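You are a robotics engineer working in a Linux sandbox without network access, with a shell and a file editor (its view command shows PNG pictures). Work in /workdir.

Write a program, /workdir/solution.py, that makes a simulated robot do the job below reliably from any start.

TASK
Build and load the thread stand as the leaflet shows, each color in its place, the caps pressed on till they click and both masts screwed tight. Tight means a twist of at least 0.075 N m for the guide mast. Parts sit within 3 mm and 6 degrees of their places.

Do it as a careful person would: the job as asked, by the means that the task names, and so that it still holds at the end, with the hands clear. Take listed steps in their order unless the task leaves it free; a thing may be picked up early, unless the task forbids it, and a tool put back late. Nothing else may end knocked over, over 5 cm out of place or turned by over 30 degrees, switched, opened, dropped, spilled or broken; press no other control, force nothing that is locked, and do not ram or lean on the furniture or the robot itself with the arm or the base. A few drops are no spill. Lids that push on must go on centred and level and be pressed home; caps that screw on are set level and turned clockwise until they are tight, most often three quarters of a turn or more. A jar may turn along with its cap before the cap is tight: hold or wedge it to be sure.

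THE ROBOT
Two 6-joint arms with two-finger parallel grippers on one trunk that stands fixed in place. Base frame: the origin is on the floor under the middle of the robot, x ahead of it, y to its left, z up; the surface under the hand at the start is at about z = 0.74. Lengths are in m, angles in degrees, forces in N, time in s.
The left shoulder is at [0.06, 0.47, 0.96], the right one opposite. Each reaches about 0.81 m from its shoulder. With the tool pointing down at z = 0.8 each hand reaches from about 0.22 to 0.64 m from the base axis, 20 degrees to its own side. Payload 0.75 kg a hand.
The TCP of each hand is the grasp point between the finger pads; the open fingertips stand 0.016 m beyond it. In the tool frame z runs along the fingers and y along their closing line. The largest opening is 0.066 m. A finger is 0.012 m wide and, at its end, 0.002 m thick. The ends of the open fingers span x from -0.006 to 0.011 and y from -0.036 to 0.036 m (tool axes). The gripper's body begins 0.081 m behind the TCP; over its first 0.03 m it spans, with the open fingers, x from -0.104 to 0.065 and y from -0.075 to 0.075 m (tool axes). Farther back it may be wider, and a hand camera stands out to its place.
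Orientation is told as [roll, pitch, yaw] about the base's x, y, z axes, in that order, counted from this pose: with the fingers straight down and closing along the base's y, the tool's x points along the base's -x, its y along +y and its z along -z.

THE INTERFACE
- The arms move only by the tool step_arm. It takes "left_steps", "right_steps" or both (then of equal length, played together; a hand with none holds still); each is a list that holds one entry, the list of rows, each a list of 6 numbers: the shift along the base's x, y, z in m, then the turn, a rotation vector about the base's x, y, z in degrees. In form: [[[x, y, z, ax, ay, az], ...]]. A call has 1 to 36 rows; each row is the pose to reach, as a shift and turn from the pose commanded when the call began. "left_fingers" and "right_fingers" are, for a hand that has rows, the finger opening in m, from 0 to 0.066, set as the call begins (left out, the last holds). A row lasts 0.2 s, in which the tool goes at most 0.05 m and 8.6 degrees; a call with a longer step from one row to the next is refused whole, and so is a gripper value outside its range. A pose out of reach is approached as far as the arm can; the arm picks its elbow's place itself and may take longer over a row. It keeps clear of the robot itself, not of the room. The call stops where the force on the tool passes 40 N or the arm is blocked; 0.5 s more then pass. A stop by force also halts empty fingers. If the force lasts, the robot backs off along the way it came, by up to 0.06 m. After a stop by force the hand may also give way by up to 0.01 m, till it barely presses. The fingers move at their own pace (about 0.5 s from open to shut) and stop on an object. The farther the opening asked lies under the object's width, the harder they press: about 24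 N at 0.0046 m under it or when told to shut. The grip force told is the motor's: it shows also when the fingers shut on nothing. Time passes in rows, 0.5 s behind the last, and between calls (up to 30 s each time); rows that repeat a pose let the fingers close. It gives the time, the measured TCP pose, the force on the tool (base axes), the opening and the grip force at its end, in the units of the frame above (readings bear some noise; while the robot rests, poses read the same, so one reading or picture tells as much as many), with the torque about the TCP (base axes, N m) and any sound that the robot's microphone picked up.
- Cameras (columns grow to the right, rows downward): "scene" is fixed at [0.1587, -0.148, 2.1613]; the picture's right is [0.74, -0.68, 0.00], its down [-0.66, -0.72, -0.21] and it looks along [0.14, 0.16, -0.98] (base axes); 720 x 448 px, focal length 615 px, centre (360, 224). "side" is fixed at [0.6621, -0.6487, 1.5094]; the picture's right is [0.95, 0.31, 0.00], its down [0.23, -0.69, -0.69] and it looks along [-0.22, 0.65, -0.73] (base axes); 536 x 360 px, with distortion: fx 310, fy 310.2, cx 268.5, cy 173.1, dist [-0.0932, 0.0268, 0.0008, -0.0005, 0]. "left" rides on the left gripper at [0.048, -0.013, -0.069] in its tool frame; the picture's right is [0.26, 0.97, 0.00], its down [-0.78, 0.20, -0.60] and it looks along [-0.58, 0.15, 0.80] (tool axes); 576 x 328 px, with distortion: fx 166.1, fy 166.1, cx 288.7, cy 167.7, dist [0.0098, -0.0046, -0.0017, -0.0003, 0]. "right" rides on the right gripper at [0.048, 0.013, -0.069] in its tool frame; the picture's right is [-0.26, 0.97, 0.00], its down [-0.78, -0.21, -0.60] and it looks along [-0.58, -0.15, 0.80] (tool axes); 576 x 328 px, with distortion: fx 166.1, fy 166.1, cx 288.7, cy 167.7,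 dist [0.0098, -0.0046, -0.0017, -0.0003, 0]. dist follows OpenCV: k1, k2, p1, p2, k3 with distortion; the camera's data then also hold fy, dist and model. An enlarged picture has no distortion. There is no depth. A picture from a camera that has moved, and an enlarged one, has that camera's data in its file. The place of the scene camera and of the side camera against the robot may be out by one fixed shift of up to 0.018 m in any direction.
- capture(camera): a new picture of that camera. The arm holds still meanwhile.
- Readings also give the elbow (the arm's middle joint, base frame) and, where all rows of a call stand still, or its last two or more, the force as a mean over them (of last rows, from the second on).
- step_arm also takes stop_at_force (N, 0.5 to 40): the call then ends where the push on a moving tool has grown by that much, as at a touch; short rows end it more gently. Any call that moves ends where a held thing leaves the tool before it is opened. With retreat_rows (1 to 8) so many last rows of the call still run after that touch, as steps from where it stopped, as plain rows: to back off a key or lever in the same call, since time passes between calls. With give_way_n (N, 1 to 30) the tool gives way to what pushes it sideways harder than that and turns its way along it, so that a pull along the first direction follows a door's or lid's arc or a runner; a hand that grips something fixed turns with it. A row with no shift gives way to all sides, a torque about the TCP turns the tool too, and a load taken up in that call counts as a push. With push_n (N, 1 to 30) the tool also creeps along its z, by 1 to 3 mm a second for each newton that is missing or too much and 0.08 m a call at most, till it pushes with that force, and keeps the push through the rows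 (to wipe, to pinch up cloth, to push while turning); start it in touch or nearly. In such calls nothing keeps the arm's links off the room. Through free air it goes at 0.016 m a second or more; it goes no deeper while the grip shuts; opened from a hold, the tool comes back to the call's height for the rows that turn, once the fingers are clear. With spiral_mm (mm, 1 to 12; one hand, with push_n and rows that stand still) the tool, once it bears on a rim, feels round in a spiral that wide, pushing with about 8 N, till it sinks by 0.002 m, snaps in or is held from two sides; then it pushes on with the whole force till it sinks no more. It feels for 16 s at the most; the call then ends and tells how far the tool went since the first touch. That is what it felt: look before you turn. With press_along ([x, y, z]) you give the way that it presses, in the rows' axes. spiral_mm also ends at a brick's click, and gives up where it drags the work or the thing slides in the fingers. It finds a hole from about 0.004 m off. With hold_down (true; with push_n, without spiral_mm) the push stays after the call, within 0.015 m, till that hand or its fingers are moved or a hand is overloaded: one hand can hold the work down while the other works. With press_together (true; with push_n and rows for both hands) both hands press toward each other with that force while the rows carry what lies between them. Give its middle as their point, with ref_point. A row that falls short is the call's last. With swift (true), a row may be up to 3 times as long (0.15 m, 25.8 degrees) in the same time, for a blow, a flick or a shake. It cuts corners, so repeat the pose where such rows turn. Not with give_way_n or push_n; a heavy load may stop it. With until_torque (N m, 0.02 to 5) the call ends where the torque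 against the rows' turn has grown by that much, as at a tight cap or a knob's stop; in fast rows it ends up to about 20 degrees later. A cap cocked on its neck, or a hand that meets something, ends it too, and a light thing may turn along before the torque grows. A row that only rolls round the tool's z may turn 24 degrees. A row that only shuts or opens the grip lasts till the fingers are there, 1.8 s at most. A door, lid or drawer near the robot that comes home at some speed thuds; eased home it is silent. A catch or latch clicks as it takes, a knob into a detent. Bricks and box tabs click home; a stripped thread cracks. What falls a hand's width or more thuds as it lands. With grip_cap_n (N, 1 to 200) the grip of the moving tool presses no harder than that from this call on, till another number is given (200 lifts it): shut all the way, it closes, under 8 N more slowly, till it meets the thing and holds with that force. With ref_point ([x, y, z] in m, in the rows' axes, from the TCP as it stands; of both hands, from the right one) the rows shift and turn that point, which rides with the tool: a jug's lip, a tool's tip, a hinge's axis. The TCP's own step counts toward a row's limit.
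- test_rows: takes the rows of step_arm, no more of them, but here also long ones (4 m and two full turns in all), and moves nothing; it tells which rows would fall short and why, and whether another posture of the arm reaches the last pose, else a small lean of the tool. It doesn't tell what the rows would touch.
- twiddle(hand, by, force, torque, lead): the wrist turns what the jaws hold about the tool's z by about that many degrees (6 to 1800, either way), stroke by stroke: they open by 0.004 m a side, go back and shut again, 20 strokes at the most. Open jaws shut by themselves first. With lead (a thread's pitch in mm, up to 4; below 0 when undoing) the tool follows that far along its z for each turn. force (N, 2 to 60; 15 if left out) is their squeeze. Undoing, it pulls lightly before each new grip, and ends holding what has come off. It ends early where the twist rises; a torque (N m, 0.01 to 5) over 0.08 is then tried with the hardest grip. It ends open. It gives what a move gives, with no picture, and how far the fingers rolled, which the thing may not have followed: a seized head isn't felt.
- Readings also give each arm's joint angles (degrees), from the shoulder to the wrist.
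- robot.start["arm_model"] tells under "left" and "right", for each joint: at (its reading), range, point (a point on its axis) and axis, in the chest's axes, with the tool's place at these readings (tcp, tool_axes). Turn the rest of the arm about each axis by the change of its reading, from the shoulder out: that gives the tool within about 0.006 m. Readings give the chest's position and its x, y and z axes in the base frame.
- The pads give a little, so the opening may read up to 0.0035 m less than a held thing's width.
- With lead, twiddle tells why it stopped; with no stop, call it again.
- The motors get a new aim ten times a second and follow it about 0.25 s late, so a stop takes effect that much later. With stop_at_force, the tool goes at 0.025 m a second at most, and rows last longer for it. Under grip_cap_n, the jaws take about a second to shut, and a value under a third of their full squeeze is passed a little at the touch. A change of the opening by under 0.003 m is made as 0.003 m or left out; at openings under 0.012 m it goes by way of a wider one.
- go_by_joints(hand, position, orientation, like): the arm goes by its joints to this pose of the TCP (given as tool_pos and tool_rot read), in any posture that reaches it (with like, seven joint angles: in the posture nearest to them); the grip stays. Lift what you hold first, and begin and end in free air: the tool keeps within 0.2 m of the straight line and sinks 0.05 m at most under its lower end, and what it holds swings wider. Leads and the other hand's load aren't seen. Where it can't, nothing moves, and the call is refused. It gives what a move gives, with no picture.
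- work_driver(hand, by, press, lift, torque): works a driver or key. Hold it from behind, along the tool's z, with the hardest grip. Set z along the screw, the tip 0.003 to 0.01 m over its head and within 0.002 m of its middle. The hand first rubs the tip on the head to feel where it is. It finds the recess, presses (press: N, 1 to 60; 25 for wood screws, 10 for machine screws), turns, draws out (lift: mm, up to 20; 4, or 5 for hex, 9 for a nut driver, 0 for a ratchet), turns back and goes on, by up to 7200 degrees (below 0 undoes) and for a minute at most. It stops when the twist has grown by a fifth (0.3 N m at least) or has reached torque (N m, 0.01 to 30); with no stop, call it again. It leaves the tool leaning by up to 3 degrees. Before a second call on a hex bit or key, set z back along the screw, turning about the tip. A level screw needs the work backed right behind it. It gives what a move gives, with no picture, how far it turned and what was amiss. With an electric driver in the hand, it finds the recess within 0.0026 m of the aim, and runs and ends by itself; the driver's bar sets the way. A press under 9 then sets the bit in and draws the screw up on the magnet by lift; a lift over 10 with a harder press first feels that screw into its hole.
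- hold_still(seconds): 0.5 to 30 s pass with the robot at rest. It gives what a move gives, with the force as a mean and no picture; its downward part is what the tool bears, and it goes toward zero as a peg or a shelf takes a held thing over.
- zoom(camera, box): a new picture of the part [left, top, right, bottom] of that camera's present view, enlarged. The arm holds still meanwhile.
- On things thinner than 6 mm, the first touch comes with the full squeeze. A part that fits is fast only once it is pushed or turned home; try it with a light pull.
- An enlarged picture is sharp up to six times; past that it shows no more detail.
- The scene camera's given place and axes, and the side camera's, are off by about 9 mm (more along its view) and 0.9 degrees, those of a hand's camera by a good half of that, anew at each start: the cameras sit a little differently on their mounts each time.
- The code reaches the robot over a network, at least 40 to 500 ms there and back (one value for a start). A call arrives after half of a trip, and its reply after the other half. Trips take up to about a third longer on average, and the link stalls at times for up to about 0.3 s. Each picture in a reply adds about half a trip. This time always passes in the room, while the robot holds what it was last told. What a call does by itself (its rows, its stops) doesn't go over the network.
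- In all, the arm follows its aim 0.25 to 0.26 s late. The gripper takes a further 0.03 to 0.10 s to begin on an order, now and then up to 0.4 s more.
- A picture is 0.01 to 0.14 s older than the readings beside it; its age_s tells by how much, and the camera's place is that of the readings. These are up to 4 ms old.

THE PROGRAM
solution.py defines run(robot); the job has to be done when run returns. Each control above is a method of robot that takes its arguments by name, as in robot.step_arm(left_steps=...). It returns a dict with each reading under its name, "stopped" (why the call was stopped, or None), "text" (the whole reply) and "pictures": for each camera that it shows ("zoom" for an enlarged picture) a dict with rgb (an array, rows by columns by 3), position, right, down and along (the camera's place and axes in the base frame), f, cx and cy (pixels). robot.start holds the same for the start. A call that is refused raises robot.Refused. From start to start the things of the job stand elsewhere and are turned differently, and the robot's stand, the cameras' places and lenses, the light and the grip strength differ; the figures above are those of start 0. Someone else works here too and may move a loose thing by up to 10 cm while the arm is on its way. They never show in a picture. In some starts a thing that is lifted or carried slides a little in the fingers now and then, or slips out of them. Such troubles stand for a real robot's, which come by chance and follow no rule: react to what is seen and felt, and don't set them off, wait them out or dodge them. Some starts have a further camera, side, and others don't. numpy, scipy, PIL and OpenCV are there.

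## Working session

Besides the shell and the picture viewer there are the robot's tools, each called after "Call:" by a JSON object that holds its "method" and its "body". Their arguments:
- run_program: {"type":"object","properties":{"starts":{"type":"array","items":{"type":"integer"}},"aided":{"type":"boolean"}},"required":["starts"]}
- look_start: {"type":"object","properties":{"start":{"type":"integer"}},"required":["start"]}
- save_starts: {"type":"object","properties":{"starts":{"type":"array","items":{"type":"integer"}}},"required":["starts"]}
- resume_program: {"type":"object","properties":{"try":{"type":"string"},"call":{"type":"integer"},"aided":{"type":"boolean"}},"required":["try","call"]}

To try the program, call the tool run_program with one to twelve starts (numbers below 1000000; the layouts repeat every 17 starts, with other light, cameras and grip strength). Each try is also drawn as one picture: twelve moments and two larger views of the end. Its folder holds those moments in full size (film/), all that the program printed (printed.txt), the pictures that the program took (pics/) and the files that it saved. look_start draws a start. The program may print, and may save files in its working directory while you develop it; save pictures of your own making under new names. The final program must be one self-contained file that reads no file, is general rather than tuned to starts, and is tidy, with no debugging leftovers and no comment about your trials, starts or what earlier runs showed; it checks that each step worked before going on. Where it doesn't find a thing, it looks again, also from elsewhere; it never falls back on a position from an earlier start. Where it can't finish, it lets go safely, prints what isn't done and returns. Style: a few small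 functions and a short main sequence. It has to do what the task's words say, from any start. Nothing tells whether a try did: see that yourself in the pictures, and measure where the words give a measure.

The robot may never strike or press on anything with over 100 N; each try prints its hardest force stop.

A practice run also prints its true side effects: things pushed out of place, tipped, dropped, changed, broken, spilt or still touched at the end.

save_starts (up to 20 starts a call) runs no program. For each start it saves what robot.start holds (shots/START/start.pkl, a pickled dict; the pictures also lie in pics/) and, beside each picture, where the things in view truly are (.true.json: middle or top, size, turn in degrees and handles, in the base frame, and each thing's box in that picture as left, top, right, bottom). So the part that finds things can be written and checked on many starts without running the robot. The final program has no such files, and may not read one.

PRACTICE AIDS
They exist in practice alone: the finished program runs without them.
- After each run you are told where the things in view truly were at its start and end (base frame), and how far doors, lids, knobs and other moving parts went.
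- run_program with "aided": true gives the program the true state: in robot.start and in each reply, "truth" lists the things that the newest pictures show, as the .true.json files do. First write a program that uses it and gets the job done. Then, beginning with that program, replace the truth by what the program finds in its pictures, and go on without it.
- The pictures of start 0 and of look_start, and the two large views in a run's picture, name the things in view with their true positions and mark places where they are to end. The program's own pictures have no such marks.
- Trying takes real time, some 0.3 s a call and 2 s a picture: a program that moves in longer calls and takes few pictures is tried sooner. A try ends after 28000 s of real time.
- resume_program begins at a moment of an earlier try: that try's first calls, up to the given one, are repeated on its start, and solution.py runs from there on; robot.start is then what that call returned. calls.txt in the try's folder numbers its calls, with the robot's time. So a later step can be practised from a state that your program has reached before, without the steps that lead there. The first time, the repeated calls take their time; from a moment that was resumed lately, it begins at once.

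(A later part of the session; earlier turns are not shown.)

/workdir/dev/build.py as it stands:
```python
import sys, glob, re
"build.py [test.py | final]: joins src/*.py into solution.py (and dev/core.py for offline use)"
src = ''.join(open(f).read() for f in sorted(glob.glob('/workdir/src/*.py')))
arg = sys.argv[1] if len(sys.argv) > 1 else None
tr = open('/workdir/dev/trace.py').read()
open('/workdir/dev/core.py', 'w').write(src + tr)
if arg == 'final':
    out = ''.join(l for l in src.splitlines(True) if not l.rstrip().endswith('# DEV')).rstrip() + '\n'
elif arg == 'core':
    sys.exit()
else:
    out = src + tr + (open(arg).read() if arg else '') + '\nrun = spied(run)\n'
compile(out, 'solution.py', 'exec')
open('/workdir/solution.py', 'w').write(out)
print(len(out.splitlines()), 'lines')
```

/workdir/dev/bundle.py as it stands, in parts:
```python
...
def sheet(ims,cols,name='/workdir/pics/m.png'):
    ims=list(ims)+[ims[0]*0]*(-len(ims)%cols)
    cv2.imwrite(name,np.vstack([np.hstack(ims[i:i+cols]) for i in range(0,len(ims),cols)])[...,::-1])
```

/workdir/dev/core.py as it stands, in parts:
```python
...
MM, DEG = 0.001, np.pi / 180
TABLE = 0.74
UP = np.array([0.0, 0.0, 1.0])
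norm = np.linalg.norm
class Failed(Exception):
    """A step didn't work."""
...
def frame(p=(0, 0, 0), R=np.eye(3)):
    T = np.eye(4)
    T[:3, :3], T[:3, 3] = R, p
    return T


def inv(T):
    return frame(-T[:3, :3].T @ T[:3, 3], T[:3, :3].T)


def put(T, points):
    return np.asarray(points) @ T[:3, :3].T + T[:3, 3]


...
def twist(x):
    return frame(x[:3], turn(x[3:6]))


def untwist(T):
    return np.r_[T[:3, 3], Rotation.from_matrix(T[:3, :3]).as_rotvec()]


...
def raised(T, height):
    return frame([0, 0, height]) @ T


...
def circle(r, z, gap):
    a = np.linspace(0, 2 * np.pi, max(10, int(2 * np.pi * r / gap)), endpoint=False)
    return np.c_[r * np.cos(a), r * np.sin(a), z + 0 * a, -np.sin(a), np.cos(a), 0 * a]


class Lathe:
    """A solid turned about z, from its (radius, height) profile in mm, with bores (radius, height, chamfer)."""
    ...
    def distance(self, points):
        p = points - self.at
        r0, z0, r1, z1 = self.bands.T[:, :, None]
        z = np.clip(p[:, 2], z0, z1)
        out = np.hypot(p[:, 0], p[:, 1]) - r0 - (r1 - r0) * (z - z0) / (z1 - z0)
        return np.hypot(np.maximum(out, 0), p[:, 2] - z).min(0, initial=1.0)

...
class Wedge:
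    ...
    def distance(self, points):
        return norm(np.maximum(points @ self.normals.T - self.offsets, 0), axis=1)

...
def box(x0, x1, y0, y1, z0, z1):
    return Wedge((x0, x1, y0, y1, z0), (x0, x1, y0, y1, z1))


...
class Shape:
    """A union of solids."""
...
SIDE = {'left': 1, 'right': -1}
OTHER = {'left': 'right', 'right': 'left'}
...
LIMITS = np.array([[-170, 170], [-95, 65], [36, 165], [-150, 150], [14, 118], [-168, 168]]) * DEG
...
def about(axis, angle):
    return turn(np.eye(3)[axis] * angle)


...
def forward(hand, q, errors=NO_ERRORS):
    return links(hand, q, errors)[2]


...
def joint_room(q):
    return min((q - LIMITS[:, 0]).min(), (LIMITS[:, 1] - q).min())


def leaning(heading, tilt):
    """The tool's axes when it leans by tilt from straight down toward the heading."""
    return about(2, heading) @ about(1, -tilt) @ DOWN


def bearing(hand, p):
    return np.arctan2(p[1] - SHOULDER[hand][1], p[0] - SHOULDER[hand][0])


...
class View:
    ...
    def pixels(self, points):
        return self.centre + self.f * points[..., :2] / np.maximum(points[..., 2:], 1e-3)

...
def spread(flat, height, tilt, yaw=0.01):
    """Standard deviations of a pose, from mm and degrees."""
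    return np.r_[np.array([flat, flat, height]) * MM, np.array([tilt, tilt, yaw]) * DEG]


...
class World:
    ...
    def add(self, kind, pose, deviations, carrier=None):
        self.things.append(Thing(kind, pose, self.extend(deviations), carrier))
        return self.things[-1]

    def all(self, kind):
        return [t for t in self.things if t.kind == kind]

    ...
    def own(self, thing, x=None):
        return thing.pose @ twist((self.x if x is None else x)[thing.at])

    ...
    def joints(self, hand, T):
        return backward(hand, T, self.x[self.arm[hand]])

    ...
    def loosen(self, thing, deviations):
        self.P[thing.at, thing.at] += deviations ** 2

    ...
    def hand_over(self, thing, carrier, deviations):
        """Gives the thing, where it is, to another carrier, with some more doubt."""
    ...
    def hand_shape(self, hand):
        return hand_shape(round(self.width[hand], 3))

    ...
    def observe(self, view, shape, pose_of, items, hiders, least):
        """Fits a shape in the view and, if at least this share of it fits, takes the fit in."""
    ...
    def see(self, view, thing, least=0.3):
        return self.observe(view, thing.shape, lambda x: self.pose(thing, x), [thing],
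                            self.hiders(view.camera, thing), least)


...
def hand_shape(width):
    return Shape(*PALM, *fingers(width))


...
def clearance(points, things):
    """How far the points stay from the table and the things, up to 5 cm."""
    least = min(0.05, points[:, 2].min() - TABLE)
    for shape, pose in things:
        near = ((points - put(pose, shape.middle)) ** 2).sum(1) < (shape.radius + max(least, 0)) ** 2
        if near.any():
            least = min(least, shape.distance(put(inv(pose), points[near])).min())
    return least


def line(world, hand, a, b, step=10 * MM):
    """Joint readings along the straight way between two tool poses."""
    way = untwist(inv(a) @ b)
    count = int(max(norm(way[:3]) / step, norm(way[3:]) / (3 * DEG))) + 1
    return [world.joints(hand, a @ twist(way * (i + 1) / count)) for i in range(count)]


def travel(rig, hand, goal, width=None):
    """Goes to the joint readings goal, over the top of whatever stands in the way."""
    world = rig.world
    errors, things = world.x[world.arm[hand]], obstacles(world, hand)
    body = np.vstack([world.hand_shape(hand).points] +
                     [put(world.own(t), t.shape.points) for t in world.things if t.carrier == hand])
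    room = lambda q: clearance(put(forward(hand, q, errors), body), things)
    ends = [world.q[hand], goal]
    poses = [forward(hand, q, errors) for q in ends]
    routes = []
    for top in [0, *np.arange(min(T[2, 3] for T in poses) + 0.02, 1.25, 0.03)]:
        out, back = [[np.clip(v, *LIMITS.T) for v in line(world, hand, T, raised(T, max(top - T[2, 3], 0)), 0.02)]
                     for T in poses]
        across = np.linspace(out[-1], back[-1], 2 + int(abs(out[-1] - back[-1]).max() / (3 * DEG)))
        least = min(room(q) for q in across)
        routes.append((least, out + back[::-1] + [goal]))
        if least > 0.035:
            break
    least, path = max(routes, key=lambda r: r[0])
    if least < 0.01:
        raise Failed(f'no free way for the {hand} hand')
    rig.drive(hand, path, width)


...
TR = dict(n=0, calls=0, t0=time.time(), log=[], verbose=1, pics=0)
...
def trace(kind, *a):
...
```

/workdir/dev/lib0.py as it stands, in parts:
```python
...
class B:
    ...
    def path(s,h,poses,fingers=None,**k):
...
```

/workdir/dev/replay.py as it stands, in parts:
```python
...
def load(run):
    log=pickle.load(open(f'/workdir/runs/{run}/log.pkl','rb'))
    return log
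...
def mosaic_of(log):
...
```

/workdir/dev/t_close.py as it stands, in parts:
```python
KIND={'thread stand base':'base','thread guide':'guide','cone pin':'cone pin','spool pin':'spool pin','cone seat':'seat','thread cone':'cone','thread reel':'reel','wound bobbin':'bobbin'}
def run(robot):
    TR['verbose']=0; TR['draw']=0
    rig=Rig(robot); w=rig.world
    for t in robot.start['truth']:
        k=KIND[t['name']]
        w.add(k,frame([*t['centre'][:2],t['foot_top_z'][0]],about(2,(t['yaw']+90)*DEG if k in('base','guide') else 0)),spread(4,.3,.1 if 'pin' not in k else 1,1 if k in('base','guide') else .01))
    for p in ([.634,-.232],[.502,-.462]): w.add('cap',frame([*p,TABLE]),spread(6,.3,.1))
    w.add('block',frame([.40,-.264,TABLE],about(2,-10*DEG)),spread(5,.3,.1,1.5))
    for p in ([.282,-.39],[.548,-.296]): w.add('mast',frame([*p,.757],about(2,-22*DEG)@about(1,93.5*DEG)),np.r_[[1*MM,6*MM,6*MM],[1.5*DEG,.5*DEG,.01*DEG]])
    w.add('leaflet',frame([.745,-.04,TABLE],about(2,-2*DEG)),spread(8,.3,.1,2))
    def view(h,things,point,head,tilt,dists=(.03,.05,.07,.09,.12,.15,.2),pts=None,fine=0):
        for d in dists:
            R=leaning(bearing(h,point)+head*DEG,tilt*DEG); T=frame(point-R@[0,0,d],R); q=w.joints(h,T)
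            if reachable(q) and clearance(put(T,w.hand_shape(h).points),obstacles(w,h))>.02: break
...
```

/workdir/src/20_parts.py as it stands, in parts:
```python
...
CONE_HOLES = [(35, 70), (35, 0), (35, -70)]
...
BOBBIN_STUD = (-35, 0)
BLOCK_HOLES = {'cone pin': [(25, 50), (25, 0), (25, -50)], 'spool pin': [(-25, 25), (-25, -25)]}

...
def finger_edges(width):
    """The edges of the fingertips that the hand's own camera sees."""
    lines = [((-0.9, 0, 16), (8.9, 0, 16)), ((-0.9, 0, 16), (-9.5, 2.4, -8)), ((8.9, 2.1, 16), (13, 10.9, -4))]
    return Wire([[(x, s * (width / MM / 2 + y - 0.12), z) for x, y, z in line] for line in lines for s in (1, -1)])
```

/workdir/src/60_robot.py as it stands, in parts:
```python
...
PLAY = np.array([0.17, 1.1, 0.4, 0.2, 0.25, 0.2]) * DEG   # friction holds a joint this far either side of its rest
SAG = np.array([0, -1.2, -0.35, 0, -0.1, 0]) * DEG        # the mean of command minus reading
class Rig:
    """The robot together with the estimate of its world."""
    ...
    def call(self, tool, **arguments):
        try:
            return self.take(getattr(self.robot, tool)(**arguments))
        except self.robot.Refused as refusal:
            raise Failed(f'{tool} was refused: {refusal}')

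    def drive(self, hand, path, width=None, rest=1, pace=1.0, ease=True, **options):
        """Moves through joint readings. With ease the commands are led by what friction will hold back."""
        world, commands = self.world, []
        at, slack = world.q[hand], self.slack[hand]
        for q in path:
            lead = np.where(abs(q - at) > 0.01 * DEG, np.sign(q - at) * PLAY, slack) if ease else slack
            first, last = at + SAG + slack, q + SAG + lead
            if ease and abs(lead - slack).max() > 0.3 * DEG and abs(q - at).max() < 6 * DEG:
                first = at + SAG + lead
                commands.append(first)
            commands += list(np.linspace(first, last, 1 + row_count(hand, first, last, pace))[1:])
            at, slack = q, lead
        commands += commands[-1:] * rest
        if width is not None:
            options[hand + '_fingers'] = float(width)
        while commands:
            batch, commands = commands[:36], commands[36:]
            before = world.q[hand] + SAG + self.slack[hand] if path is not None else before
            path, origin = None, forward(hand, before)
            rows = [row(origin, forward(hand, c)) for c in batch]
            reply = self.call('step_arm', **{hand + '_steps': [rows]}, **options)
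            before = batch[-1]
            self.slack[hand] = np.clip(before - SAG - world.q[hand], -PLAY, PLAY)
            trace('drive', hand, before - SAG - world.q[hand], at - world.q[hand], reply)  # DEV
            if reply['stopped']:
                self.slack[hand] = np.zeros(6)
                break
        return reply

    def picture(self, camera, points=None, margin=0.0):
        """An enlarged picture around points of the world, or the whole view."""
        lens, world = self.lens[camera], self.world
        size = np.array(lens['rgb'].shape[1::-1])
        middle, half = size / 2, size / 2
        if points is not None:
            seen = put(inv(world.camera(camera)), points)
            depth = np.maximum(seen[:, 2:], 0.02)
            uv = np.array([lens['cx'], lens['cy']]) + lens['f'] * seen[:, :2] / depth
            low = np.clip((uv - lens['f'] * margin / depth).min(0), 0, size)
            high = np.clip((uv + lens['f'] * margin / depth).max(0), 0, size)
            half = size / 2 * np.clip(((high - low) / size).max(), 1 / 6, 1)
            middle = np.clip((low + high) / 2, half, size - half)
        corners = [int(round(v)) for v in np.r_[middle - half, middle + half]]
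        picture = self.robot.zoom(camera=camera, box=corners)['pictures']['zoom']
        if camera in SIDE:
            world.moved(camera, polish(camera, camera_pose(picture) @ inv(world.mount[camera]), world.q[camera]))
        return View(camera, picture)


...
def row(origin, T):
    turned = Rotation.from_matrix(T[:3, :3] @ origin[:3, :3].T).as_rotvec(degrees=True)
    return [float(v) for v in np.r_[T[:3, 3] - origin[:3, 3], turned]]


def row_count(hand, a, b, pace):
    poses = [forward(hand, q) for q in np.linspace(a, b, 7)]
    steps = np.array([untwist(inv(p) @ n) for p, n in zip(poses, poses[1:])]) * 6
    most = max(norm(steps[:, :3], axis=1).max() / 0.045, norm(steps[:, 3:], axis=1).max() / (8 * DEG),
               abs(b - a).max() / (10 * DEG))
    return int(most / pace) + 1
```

```bash
cd /workdir; cat > /tmp/k2.py <<'E'
import sys; sys.path.insert(0,'/workdir/dev')
from bundle import *
log=load('016_start28'); k=0
for n,a,r in log[1:]:
    if n=='step_arm' and 'right_steps' in a:
        k+=1
        if k in (8,9,10,11): print(k,len(a['right_steps'][0]),np.round(a['right_steps'][0][-1],3),r['stopped'],'\n',r['text'][:900],'\n')
E
python3 /tmp/k2.py
```

```text
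8 11 [ -0.04  -0.05   0.1    5.41 -25.28  57.68] None 
 clock: 190.4
left_tool_pos: [0.0622, 0.2972, 1.018]
left_tool_rot: [0.2, -1.7, -90.4]
left_ft_force: [0.4, -2.5, 0.5]
left_mean force: [-0.2, -2.34, -0.37]
left_torque: [-0.03, 0.0, -0.02]
left_width: 0.0661
left_gripper_force: 0.0
left_joint angles: [89.5, -36.9, 0.0, 130.4, -0.2, 84.9, -1.0]
left_elbow: [0.0591, 0.6031, 1.236]
right_tool_pos: [0.2568, -0.2457, 0.8921]
right_tool_rot: [1.3, -29.0, 44.9]
right_ft_force: [5.9, 6.2, -2.5]
right_mean force: [4.95, 6.19, -1.56]
right_torque: [-0.09, 0.16, -0.05]
right_width: 0.0661
right_gripper_force: 0.0
right_joint angles: [49.3, -15.7, 0.0, 147.0, -2.5, 19.6, 6.1]
right_elbow: [0.0448, -0.488, 1.265]
right joints allow a turn about the tool's z of: [170.0, -180.0]
chest position: [-0.0002, -0.0002, 0.9601]
chest axes: [[1.0, 0.0, 0.0], [0.0, 1.0, 0.0], [0.0, 0.0, 1.0]] 

9 15 [ 0.04 -0.04 -0.06  2.33 -4.43 39.5 ] None 
 clock: 194.3
left_tool_pos: [0.0622, 0.2973, 1.0181]
left_tool_rot: [0.3, -1.8, -90.4]
left_ft_force: [1.1, -2.4, -0.7]
left_torque: [-0.02, 0.03, 0.01]
left_width: 0.0661
left_gripper_force: 0.1
left_joint angles: [89.5, -37.0, 0.0, 130.4, -0.2, 84.9, -1.0]
left_elbow: [0.0591, 0.6031, 1.236]
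right_tool_pos: [0.3015, -0.2806, 0.8436]
right_tool_rot: [-2.2, -34.3, 86.9]
right_ft_force: [1.4, 0.9, 5.5]
right_torque: [0.11, 0.19, 0.2]
right_width: 0.0661
right_gripper_force: 0.0
right_joint angles: [18.8, 2.5, 0.0, 143.5, 63.0, 34.7, -121.1]
right_elbow: [0.129, -0.4469, 1.2568]
right joints allow a turn about the tool's z of: [290.0, -50.0]
chest position: [-0.0002, -0.0002, 0.9601]
chest axes: [[1.0, 0.0, 0.0], [0.0, 1.0, 0.0], [0.0, 0.0, 1.0]] 

10 33 [ -0.08   0.06  -0.05  13.98  -5.95 -73.34] None 
 clock: 197.5
left_tool_pos: [0.0622, 0.2973, 1.0181]
left_tool_rot: [0.3, -1.8, -90.4]
left_ft_force: [0.3, -1.7, -0.1]
left_torque: [-0.04, 0.03, -0.03]
left_width: 0.0661
left_gripper_force: 0.1
left_joint angles: [89.5, -37.0, 0.0, 130.4, -0.2, 84.9, -1.0]
left_elbow: [0.059, 0.6031, 1.235]
right_tool_pos: [0.224, -0.2933, 0.8224]
right_tool_rot: [12.3, -8.0, 66.3]
right_ft_force: [1.5, 0.2, 4.0]
right_torque: [0.03, 0.08, -0.03]
right_width: 0.0661
right_gripper_force: 0.0
right_joint angles: [35.1, 0.1, 0.0, 144.3, 24.3, 37.8, -51.7]
right_elbow: [0.1088, -0.435, 1.2601]
right hand out of reach, approached as far as the arm can: row 10 (row 10: the arm would meet the robot's body; short by 0.012 m and 6.0 degrees)
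right joints allow a turn about the tool's z of: [120.0, 0.0]
chest position: [-0.0002, -0.0002, 0.9601]
chest axes: [[1.0, 0.0, 0.0], [0.0, 1.0, 0.0], [0.0, 0.0, 1.0]] 

11 22 [  0.28  -0.17  -0.04 -12.76  -1.94 -68.02] None 
 clock: 202.9
left_tool_pos: [0.0622, 0.2974, 1.0182]
left_tool_rot: [0.3, -1.8, -90.4]
left_ft_force: [0.3, -2.2, -0.5]
left_torque: [0.02, 0.03, 0.03]
left_width: 0.0661
left_gripper_force: 0.1
left_joint angles: [89.5, -37.0, 0.0, 130.4, -0.2, 84.9, -1.0]
left_elbow: [0.059, 0.6031, 1.235]
right_tool_pos: [0.505, -0.4663, 0.7773]
right_tool_rot: [1.6, -2.2, -0.7]
right_ft_force: [3.3, 0.8, 4.9]
right_torque: [-0.01, 0.28, 0.0]
right_width: 0.0661
right_gripper_force: 0.2
right_joint angles: [-0.2, 33.4, 0.0, 98.8, 2.2, 45.7, -1.1]
right_elbow: [0.275, -0.471, 1.178]
right joints allow a turn about the tool's z of: [170.0, -170.0]
chest position: [-0.0002, -0.0002, 0.9601]
chest axes: [[1.0, 0.0, 0.0], [0.0, 1.0, 0.0], [0.0, 0.0, 1.0]] 
```

```bash
cd /workdir; cat > /tmp/k3.py <<'E'
import sys; sys.path.insert(0,'/workdir/dev')
from bundle import *
ims=[]
for run in ('011_start17','012_start28'):
    log=load(run); v,C=mosaic_of(log)
    im=(255*(v.rgb/255.)**.6).astype(np.uint8)
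    for z,col in ((.83,(0,255,0)),):
      for x in (-.1,0,.1,.15,.2):
        for y in np.arange(-.7,.71,.05):
            u=v.pixels(put(inv(C),np.array([x,y,z]))); cv2.circle(im,tuple(int(c) for c in u),3,col,-1)
    ims.append(cv2.resize(im,None,fx=.4,fy=.4,interpolation=cv2.INTER_AREA))
s=cv2.imread('start0/pics/000_side.png')[...,::-1]; s=(255*(s/255.)**.6).astype(np.uint8)
ims.append(cv2.resize(s,ims[0].shape[1::-1]))
sheet(ims,2)
E
python3 /tmp/k3.py
```

```text
(no output)
```

View /workdir/pics/m.png

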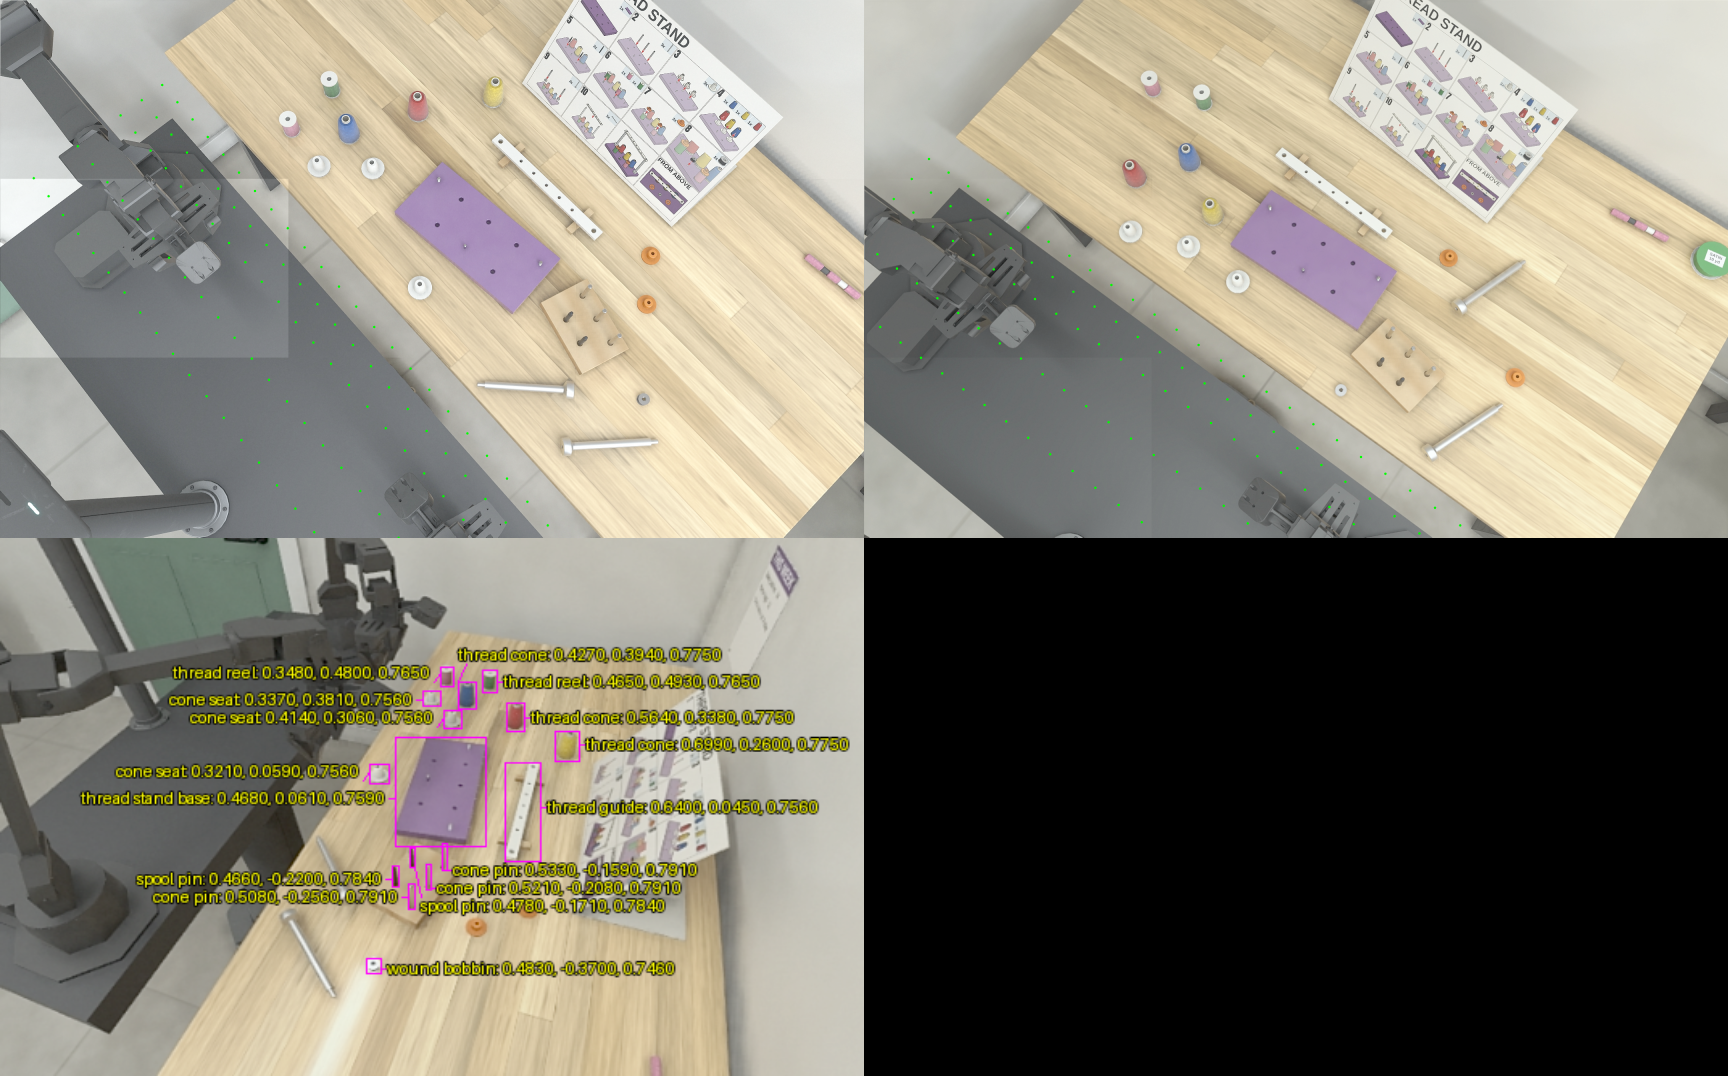

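```bash
cd /workdir; python3 - <<'E'
p='src/60_robot.py'; s=open(p).read()
a=s.index("    def drive("); b=s.index("    def picture(")
s=s[:a]+'''    def drive(self, hand, path, width=None, pace=1.0, touching=False, **options):
        """Moves through joint readings, with the commands led by what friction will hold back."""
        world, commands = self.world, []
        at, slack = world.q[hand], self.slack[hand]
        before = at + SAG + slack
        for q in path:
            lead = np.where(abs(q - at) > 0.01 * DEG, np.sign(q - at) * PLAY, np.clip(slack, -PLAY, PLAY))
            first, last = at + SAG + slack, q + SAG + lead
            if abs(lead - slack).max() > 0.3 * DEG and abs(q - at).max() < 6 * DEG:
                commands += list(np.linspace(first, at + SAG + lead, 1 + row_count(hand, first, at + SAG + lead, 1))[1:])
                first = commands[-1]
            commands += list(np.linspace(first, last, 1 + row_count(hand, first, last, pace))[1:])
            at, slack = q, lead
        commands.append(commands[-1])
        if width is not None:
            options[hand + '_fingers'] = float(width)
        for i in range(0, len(commands), 36):
            rows = [row(forward(hand, before), forward(hand, c)) for c in commands[i:i + 36]]
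            reply = self.call('step_arm', **{hand + '_steps': [rows]}, **options)
            before = commands[i:i + 36][-1]
            lag = before - SAG - world.q[hand]
            trace('drive', hand, lag, at - world.q[hand], reply)  # DEV
            if reply['stopped'] or ('out of reach' in reply['text'] and abs(lag).max() > 4 * DEG):
                self.slack[hand] = np.zeros(6)
                raise Failed(f"the {hand} hand was stopped: {reply['stopped'] or 'out of reach'}")
        self.slack[hand] = lag if touching else slack
        return reply

    def fingers(self, hand, width):
        """Sets the opening and gives the one that is reached."""
        self.call('step_arm', **{hand + '_steps': [[[0.0] * 6] * 3], hand + '_fingers': float(width)})
        return self.world.width[hand]

'''+s[b:]
open(p,'w').write(s)
E
cat > src/65_motion.py <<'E'

# ---------------------------------------------------------------- moving without touching anything

PLATFORM = Shape(box(-400, 185, -620, 620, 760, 855),
                 *[Lathe([(120, 850), (85, 950), (85, 1050)], at=(60, 470 * side, 0)) for side in SIDE.values()])
SWING = np.array([0.25, 0.3, 0.3, 0.5, 0.5, 0.5]) * DEG   # a move that surely overcomes a joint's friction


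def parked(hand):
    return np.array([-90 * SIDE[hand], -35, 130, 0, 85, 0]) * DEG


def obstacles(world, skip=()):
    """Shapes and poses of all that stands about."""
    return [(t.shape, world.pose(t)) for t in world.things if t.carrier not in SIDE and t not in skip] + [(PLATFORM, np.eye(4))]


def clearance(points, things):
    """How far the points stay from the table and the things, up to 5 cm."""
    least = min(0.05, points[:, 2].min() - TABLE)
    for shape, pose in things:
        near = ((points - put(pose, shape.middle)) ** 2).sum(1) < (shape.radius + max(least, 0)) ** 2
        if near.any():
            least = min(least, shape.distance(put(inv(pose), points[near])).min())
    return least


def line(world, hand, a, b, step=10 * MM):
    """Joint readings along the straight way between two tool poses."""
    way = untwist(inv(a) @ b)
    count = int(max(norm(way[:3]) / step, norm(way[3:]) / (3 * DEG))) + 1
    return [world.joints(hand, a @ twist(way * (i + 1) / count)) for i in range(count)]


def glide(rig, hand, T, **options):
    return rig.drive(hand, line(rig.world, hand, rig.world.tool(hand), T), **options)


def travel(rig, hand, goal, width=None):
    """Goes to the joint readings goal, over the top of whatever stands in the way."""
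    world = rig.world
    errors = world.x[world.arm[hand]]
    things = obstacles(world) + [(world.hand_shape(OTHER[hand]), world.tool(OTHER[hand]))]
    body = np.vstack([world.hand_shape(hand).points] +
                     [put(world.own(t), t.shape.points) for t in world.things if t.carrier == hand])
    poses = [forward(hand, q, errors) for q in (world.q[hand], goal)]
    routes = []
    for top in [0, *np.arange(min(T[2, 3] for T in poses) + 0.02, 1.25, 0.03)]:
        out, back = [[np.clip(q, *LIMITS.T) for q in line(world, hand, T, raised(T, max(top - T[2, 3], 0)), 0.02)]
                     for T in poses]
        across = np.linspace(out[-1], back[-1], 2 + int(abs(out[-1] - back[-1]).max() / (3 * DEG)))
        least = min(clearance(put(forward(hand, q, errors), body), things) for q in across)
        routes.append((least, out + back[::-1] + [goal]))
        if least > 0.03:
            break
    least, path = max(routes, key=lambda r: r[0])
    if least < 0.01:
        raise Failed(f'no free way for the {hand} hand')
    rig.drive(hand, path, width)


def settle(rig, hand, T, point, within):
    """Comes down to the pose T, anew till the point of the tool misses its place sideways by less than within."""
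    world = rig.world
    q = world.joints(hand, T)
    descent = q - world.joints(hand, raised(T, 8 * MM))
    for patience in np.linspace(1, 2, 8):
        rig.drive(hand, [q - np.copysign(np.maximum(abs(descent), SWING), descent), q])
        miss = put(world.tool(hand), point) - put(T, point)
        trace('settle', hand, miss / MM, untwist(inv(T) @ world.tool(hand))[3:] / DEG)  # DEV
        if norm(miss[:2]) < within * patience and abs(miss[2]) < 2 * MM:
            return


def look(rig, camera, things, points=None, margin=8 * MM, least=0.45):
    """Takes a picture of the things, or of these points of them, and tells for each whether it was found."""
    world = rig.world
    if points is None:
        points = np.vstack([put(world.pose(t), t.shape.points) for t in things])
    view = rig.picture(camera, points, margin)
    return [world.see(view, t, least) for t in things]
E
cat > src/70_plan.py <<'E'

# ---------------------------------------------------------------- choosing grips

PAD = np.array([4, 0, 9]) * MM
SPINS = np.arange(0, 360, 10) * DEG
# For each kind: the heights at which it is gripped, its width there, and the opening to pass over it, in mm.
GRIPS = {'cone pin': ((78,), 8, 26), 'spool pin': ((60,), 8, 26), 'seat': ((21,), 20.5, 40), 'cone': ((52,), 34.5, 54),
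         'reel': ((38,), 31.5, 52), 'cap': ((12,), 17, 36), 'bobbin': ((10,), 20.8, 38), 'mast': ((140, 110, 80), 14, 36)}


def spun(pose, angle):
    return pose @ frame(R=about(2, angle))


def grip_pose(height, tilt):
    """The tool's pose in the frame of a thing that it holds at this height."""
    return frame(height * UP, leaning(0, tilt)) @ frame(-PAD)


def strain(world, hand, T, width, rise, things):
    """How awkward it is to come down by rise to the pose T; inf where that can't be done."""
    qs = [world.joints(hand, raised(T, height)) for height in (0, rise)]
    room = min(joint_room(q) for q in qs)
    if room < 0:
        return np.inf
    points = put(T, hand_shape(width).points)
    if clearance(points, things) < 1.5 * MM:
        return np.inf
    gap = min(clearance(points + height * UP, things) for height in np.linspace(12 * MM, rise, 3))
    if gap < 3 * MM:
        return np.inf
    return (8 * MM / gap) ** 2 + (5 * DEG / (room + 4 * DEG)) ** 2 + 0.2 * (qs[0][3] ** 2 + qs[0][5] ** 2)


def best_spin(world, hand, pose, grip, width, rise, things):
    """The least strain and the tool's pose, with a round thing at this pose."""
    tools = [spun(pose, angle) @ grip for angle in SPINS]
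    return min(((strain(world, hand, T, width, rise, things), T) for T in tools), key=lambda c: c[0])
E
cat > src/75_handle.py <<'E'

# ---------------------------------------------------------------- picking and placing

def pick(rig, hand, thing, grip, T, rise):
    """Grips the thing with the tool at about T and lifts it."""
    world = rig.world
    _, girth, opening = GRIPS[thing.kind]
    relative = inv(world.pose(thing)) @ T
    above = lambda height: raised(world.pose(thing) @ relative, height)
    travel(rig, hand, world.joints(hand, above(0.05)), opening * MM)
    if not look(rig, hand, [thing], margin=15 * MM)[0]:
        raise Failed(f'the {thing} is not where it was')
    glide(rig, hand, above(0.015))
    look(rig, hand, [thing])
    settle(rig, hand, above(0), PAD, 1 * MM)
    width = rig.fingers(hand, 0)
    trace('grip', thing, width / MM, rig.reading[hand + '_gripper_force'])  # DEV
    world.hand_over(thing, hand, spread(1.5, 1, 1.5))
    glide(rig, hand, raised(world.tool(hand), rise))
    look(rig, hand, [thing])
    trace('held', untwist(grip @ world.own(thing))[:3] / MM, untwist(grip @ world.own(thing))[3:] / DEG, world.width[hand] / MM)  # DEV
E
cat > dev/t_pin.py <<'E'
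KIND={'thread stand base':'base','thread guide':'guide','cone pin':'cone pin','spool pin':'spool pin','cone seat':'seat','thread cone':'cone','thread reel':'reel','wound bobbin':'bobbin'}
def setup(robot):
    rig=Rig(robot); w=rig.world
    for t in robot.start['truth']:
        k=KIND[t['name']]
        w.add(k,frame([*t['centre'][:2],t['foot_top_z'][0]],about(2,(t['yaw']+90)*DEG if k in('base','guide') else 0)),spread(4,.3,.1 if 'pin' not in k else 1,1 if k in('base','guide') else .01))
    for p in ([.634,-.232],[.512,-.457]): w.add('cap',frame([*p,TABLE]),spread(6,.3,.1))
    w.add('block',frame([.40,-.264,TABLE],about(2,-10*DEG)),spread(5,.3,.1,1.5))
    for p in ([.282,-.39],[.548,-.296]): w.add('mast',frame([*p,.756],about(2,-22*DEG)@about(1,93.2*DEG)),np.r_[[.5*MM,6*MM,6*MM],[1.5*DEG,.3*DEG,.01*DEG]])
    w.add('leaflet',frame([.745,-.04,TABLE],about(2,-2*DEG)),spread(8,.3,.1,2))
    for h in SIDE:
        e=finger_edges(w.width[h]); v=rig.picture(h,put(w.tool(h),e.points),.012)
        w.observe(v,e,lambda x:w.tool(h,x),[],(),.6)
    for h in SIDE: rig.drive(h,[parked(h)])
    base=w.all('base')[0]; c=w.pose(base)[:3,3]
    for h,s in SIDE.items():
        for head,tilt in ((0,25),(50,25),(-45,25)):
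            R=leaning(bearing(h,c)+s*head*DEG,tilt*DEG); travel(rig,h,w.joints(h,frame(c+[0,s*.05,0]-R@[0,0,.16],R)))
            look(rig,h,[base],least=.55)
        travel(rig,h,parked(h))
    return rig
def tr(name):
    return [(t['centre'],t['foot_top_z'],t['tilt']) for t in TR.get('truth',[]) if t['name']==name]
def put_in(rig,hand,thing,host,entry,final,T,deep=3*MM):
    w=rig.world; base=w.all('base')[0]
    R=(T@w.own(thing))[:3,:3]; heading=np.arctan2(R[1,0],R[0,0])
    def tool(p): return frame(p,about(2,heading))@inv(w.own(thing))
    top=lambda:put(w.pose(host),entry)
    travel(rig,hand,w.joints(hand,tool(top()+.03*UP)))
    seen=[thing,host]+([base] if host is not base else [])
    pts=lambda:np.vstack([put(w.pose(thing),thing.shape.points),top()+np.array([[.02,.02,-.02],[-.02,-.02,-.02]])])
    w.loosen(thing,spread(.5,.5,.5)); look(rig,hand,seen,pts())
    glide(rig,hand,tool(top()+.008*UP)); look(rig,hand,seen,pts())
    for attempt in range(4):
        settle(rig,hand,tool(top()+.004*UP),w.own(thing)[:3,3],.5*MM)
        rig.picture(hand,top()[None],.02)
        z0=w.pose(thing)[2,3]-top()[2]
        r=glide(rig,hand,raised(w.tool(hand),-z0-.008),touching=True,pace=.1)
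        print('entry',(w.pose(thing)[:3,3]-top())/MM,r[hand+'_ft_force'],r['text'].count('ound') and r['text'][-200:])
        rig.picture(hand,top()[None],.02)
        if w.pose(thing)[2,3]-top()[2]<-.005: break
        glide(rig,hand,tool(top()+.008*UP)); w.loosen(thing,spread(.5,.5,.5)); look(rig,hand,seen,pts())
    end=put(w.pose(base),final)
    r=glide(rig,hand,tool(end-deep*UP),touching=True,pace=.3)
    print('end',(w.pose(thing)[:3,3]-end)/MM,r[hand+'_ft_force'],r['text'].count('ound') and r['text'][-200:])
def let_go(rig,hand,thing):
    w=rig.world; base=w.all('base')[0]
    rig.drive(hand,[w.q[hand]]); rig.fingers(hand,GRIPS[thing.kind][2]*MM)
    w.hand_over(thing,base,spread(1,1,1))
    glide(rig,hand,raised(w.tool(hand),.04)); look(rig,hand,[thing]); look(rig,hand,[base])
    print('now',thing,w.own(thing)[:3,3]/MM,w.own(thing)[:2,2]/DEG)
def move(rig,hand,thing,host,entry,final,rise=.03,tilts=(10,20,30,40,50),deep=3*MM,go=True):
    w=rig.world; base=w.all('base')[0]; heights,girth,opening=GRIPS[thing.kind]; things=obstacles(w,[thing]); t0=time.time()
    best=[]
    for t in tilts:
        g=grip_pose(heights[0]*MM,t*DEG)
        a=best_spin(w,hand,w.pose(thing),g,opening*MM,.05,things); b=best_spin(w,hand,w.pose(base)@frame(final),g,opening*MM,.1,things)
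        best.append((a[0]+b[0]+t/60,t,g,a[1],b[1]))
    c,t,g,A,B=min(best,key=lambda b:b[0]); print('== #%d'%TR['calls'],thing,hand,'tilt',t,'cost %.1f'%c,'plan %.1fs'%(time.time()-t0))
    pick(rig,hand,thing,g,A,rise)
    put_in(rig,hand,thing,host,np.array(entry),np.array(final),B,deep)
    if go: let_go(rig,hand,thing)
def run(robot):
    TR['verbose']=1
    rig=setup(robot); w=rig.world; base=w.all('base')[0]; TR['verbose']=2
    for pin,xy in zip(w.all('cone pin')[:2],CONE_HOLES[1:]):
        move(rig,'right',pin,base,np.r_[xy,21]*MM,np.r_[xy,7]*MM)
    travel(rig,'right',parked('right'))
E
python3 dev/build.py dev/t_pin.py
```

```text
1006 lines
```

Call:
{"method": "run_program", "body": {"starts": [28], "aided": true}}

```text
start 28: the program ran to its end; ended at 186 s after 124 calls; force stops 0; side effects: none; picture: runs/017_start28/film.png
truly, at the start (base frame, m): thread stand base middle [0.478, -0.012, 0.759], turned -89.0 degrees; cone pin middle [0.434, -0.219, 0.791], turned -100.0 degrees; cone seat middle [0.313, 0.318, 0.756], turned -86.0 degrees; thread cone middle [0.409, 0.382, 0.775], turned -174.0 degrees; cone pin middle [0.425, -0.268, 0.791], turned -100.0 degrees; cone seat middle [0.356, 0.081, 0.756], turned -49.0 degrees; thread cone middle [0.437, 0.205, 0.775], turned -92.0 degrees; cone pin middle [0.416, -0.317, 0.791], turned -100.0 degrees; cone seat middle [0.356, 0.205, 0.756], turned 122.0 degrees; thread cone middle [0.501, 0.315, 0.775], turned 166.0 degrees; spool pin middle [0.38, -0.234, 0.784], turned -100.0 degrees; thread reel middle [0.626, 0.375, 0.765], turned -17.0 degrees; spool pin middle [0.371, -0.284, 0.784], turned -100.0 degrees; thread reel middle [0.588, 0.483, 0.765], turned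 153.0 degrees; wound bobbin middle [0.3, -0.203, 0.746], turned -169.0 degrees; thread guide middle [0.614, 0.035, 0.756], turned -94.0 degrees
truly, at the end (base frame, m): thread stand base middle [0.478, -0.012, 0.759], turned -89.0 degrees; cone pin middle [0.513, -0.012, 0.793], turned -123.0 degrees; cone seat middle [0.313, 0.318, 0.756], turned -86.0 degrees; thread cone middle [0.409, 0.382, 0.775], turned -174.0 degrees; cone pin middle [0.514, -0.082, 0.793], turned -96.0 degrees; cone seat middle [0.356, 0.081, 0.756], turned -49.0 degrees; thread cone middle [0.437, 0.205, 0.775], turned -92.0 degrees; cone pin middle [0.416, -0.317, 0.791], turned -100.0 degrees; cone seat middle [0.356, 0.205, 0.756], turned 122.0 degrees; thread cone middle [0.501, 0.315, 0.775], turned 166.0 degrees; spool pin middle [0.38, -0.234, 0.784], turned -100.0 degrees; thread reel middle [0.626, 0.375, 0.765], turned -17.0 degrees; spool pin middle [0.371, -0.283, 0.784], turned -100.0 degrees; thread reel middle [0.588, 0.483, 0.765], turned 153.0 degrees; wound bobbin middle [0.3, -0.203, 0.746], turned -169.0 degrees; thread guide middle [0.614, 0.035, 0.756], turned -94.0 degrees
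0.06 -0.14 -0.11  0.07  0.17 -0.05] F [4.4 2.3 3.4] w 6.7 
   settle r [-0.43 -0.03 -2.01] [ 0.05  0.09 -0.04]
   drive #105 r t162 slack [ 0.14  0.87  0.15  0.37  0.04 -0.26] err [-0.03 -0.23 -0.25  0.17  0.29 -0.06] F [5.5 4.5 2.1] w 6.7 
   settle r [-0.35 -0.95 -3.58] [ 0.15  0.19 -0.04]
   drive #106 r t164 slack [ 0.21  1.03  0.12  0.02 -0.19 -0.05] err [ 0.04 -0.07 -0.28 -0.18  0.06  0.15] F [7.1 4.5 2.8] w 6.7 
   settle r [-1.49 -0.8  -2.29] [-0.16  0.29 -0.04]
   drive #107 r t166 slack [ 0.16  1.07  1.1   0.38 -0.8  -0.27] err [-0.01 -0.03  0.7   0.18 -0.55 -0.07] F [5.8 4.0 2.9] w 6.7 
   settle r [1.54 0.38 3.36] [ 0.16 -0.11 -0.02]
   drive #109 r t167 slack [ 0.17  1.7   0.07  0.1  -0.08 -0.04] err [ 0.    0.6  -0.33 -0.1   0.17  0.16] F [-1.0 -2.1 3.6] w 6.7 
entry [ 1.9   1.07 -3.61] [-1.0, -2.1, 3.6] 0
   drive #111 r t169 slack [-0.1  -0.91 -0.73  0.13  0.7  -0.06] err [ 0.07  0.19 -0.33 -0.07  0.45  0.14] F [-0.5 -0.9 -5.2] w 6.7 
   see 35 right cone_pin f347 n80 share 0.57 sur 0.6 d[-0.2 -0.3 0.2] r[-0.1 -0.0 -0.0]
   see 36 right base f347 n120 share 0.78 sur 0.8 d[-0.0 -0.2 0.2] r[0.1 -0.0 0.1]
   drive #113 r t171 slack [ 0.14  1.26  0.54 -0.04 -0.32 -0.21] err [-0.03  0.16  0.14 -0.24 -0.07 -0.01] F [3.5 2.7 3.5] w 6.7 
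   settle r [-0.21  1.81  2.37] [-0.23 -0.22  0.07]
   drive #114 r t172 slack [ 0.21  1.29  0.09  0.04 -0.01 -0.16] err [ 0.04  0.19 -0.31 -0.16  0.24  0.04] F [3.1 2.3 4.3] w 6.7 
   settle r [-0.25  0.2   0.31] [-0.14 -0.12  0.06]
   drive #116 r t174 slack [ 0.23  0.98  0.91  0.05 -0.67  0.32] err [ 0.06 -0.12  0.51 -0.15 -0.42  0.52] F [0.3 -1.0 3.3] w 6.7 
entry [ 0.44  0.25 -6.59] [0.3, -1.0, 3.3] 0
   drive #118 r t176 slack [ 0.24  1.16  0.74 -0.14 -0.56  0.74] err [ 0.07  0.06  0.34 -0.19 -0.31  0.54] F [3.1 2.4 9.2] w 6.7 
end [ 0.67  0.64 -0.59] [3.1, 2.4, 9.2] 0
   drive #119 r t177 slack [ 0.18  1.1   0.41 -0.14 -0.27  0.22] err [ 0.01  0.    0.01 -0.   -0.02  0.02] F [-4.3 -2.7 5.8] w 6.7 
   drive #121 r t180 slack [ 0.17 -1.07  0.05 -0.33  0.17  0.32] err [ 0.    0.03  0.45 -0.19 -0.08  0.12] F [12.1 9.3 -2.0] w 25.6 
   see 37 right cone_pin f719 n154 share 0.76 sur 2.6 d[0.1 0.6 3.3] r[-0.1 -0.0 -0.0]
   see 38 right base f261 n156 share 0.86 sur 1.0 d[-0.1 -0.2 -0.7] r[-0.0 0.0 0.0]
now cone pin [ 34.54 -70.15   6.48] [0.32 0.28]
   drive #124 r t186 slack [ 1.25  0.73  1.05 -0.43 -0.54  1.1 ] err [ 1.08  1.83  0.65 -0.23 -0.79  0.9 ] F [0.5 7.5 3.3] w 25.6 
real time 167 s, cpu 20 s, calls 124
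```

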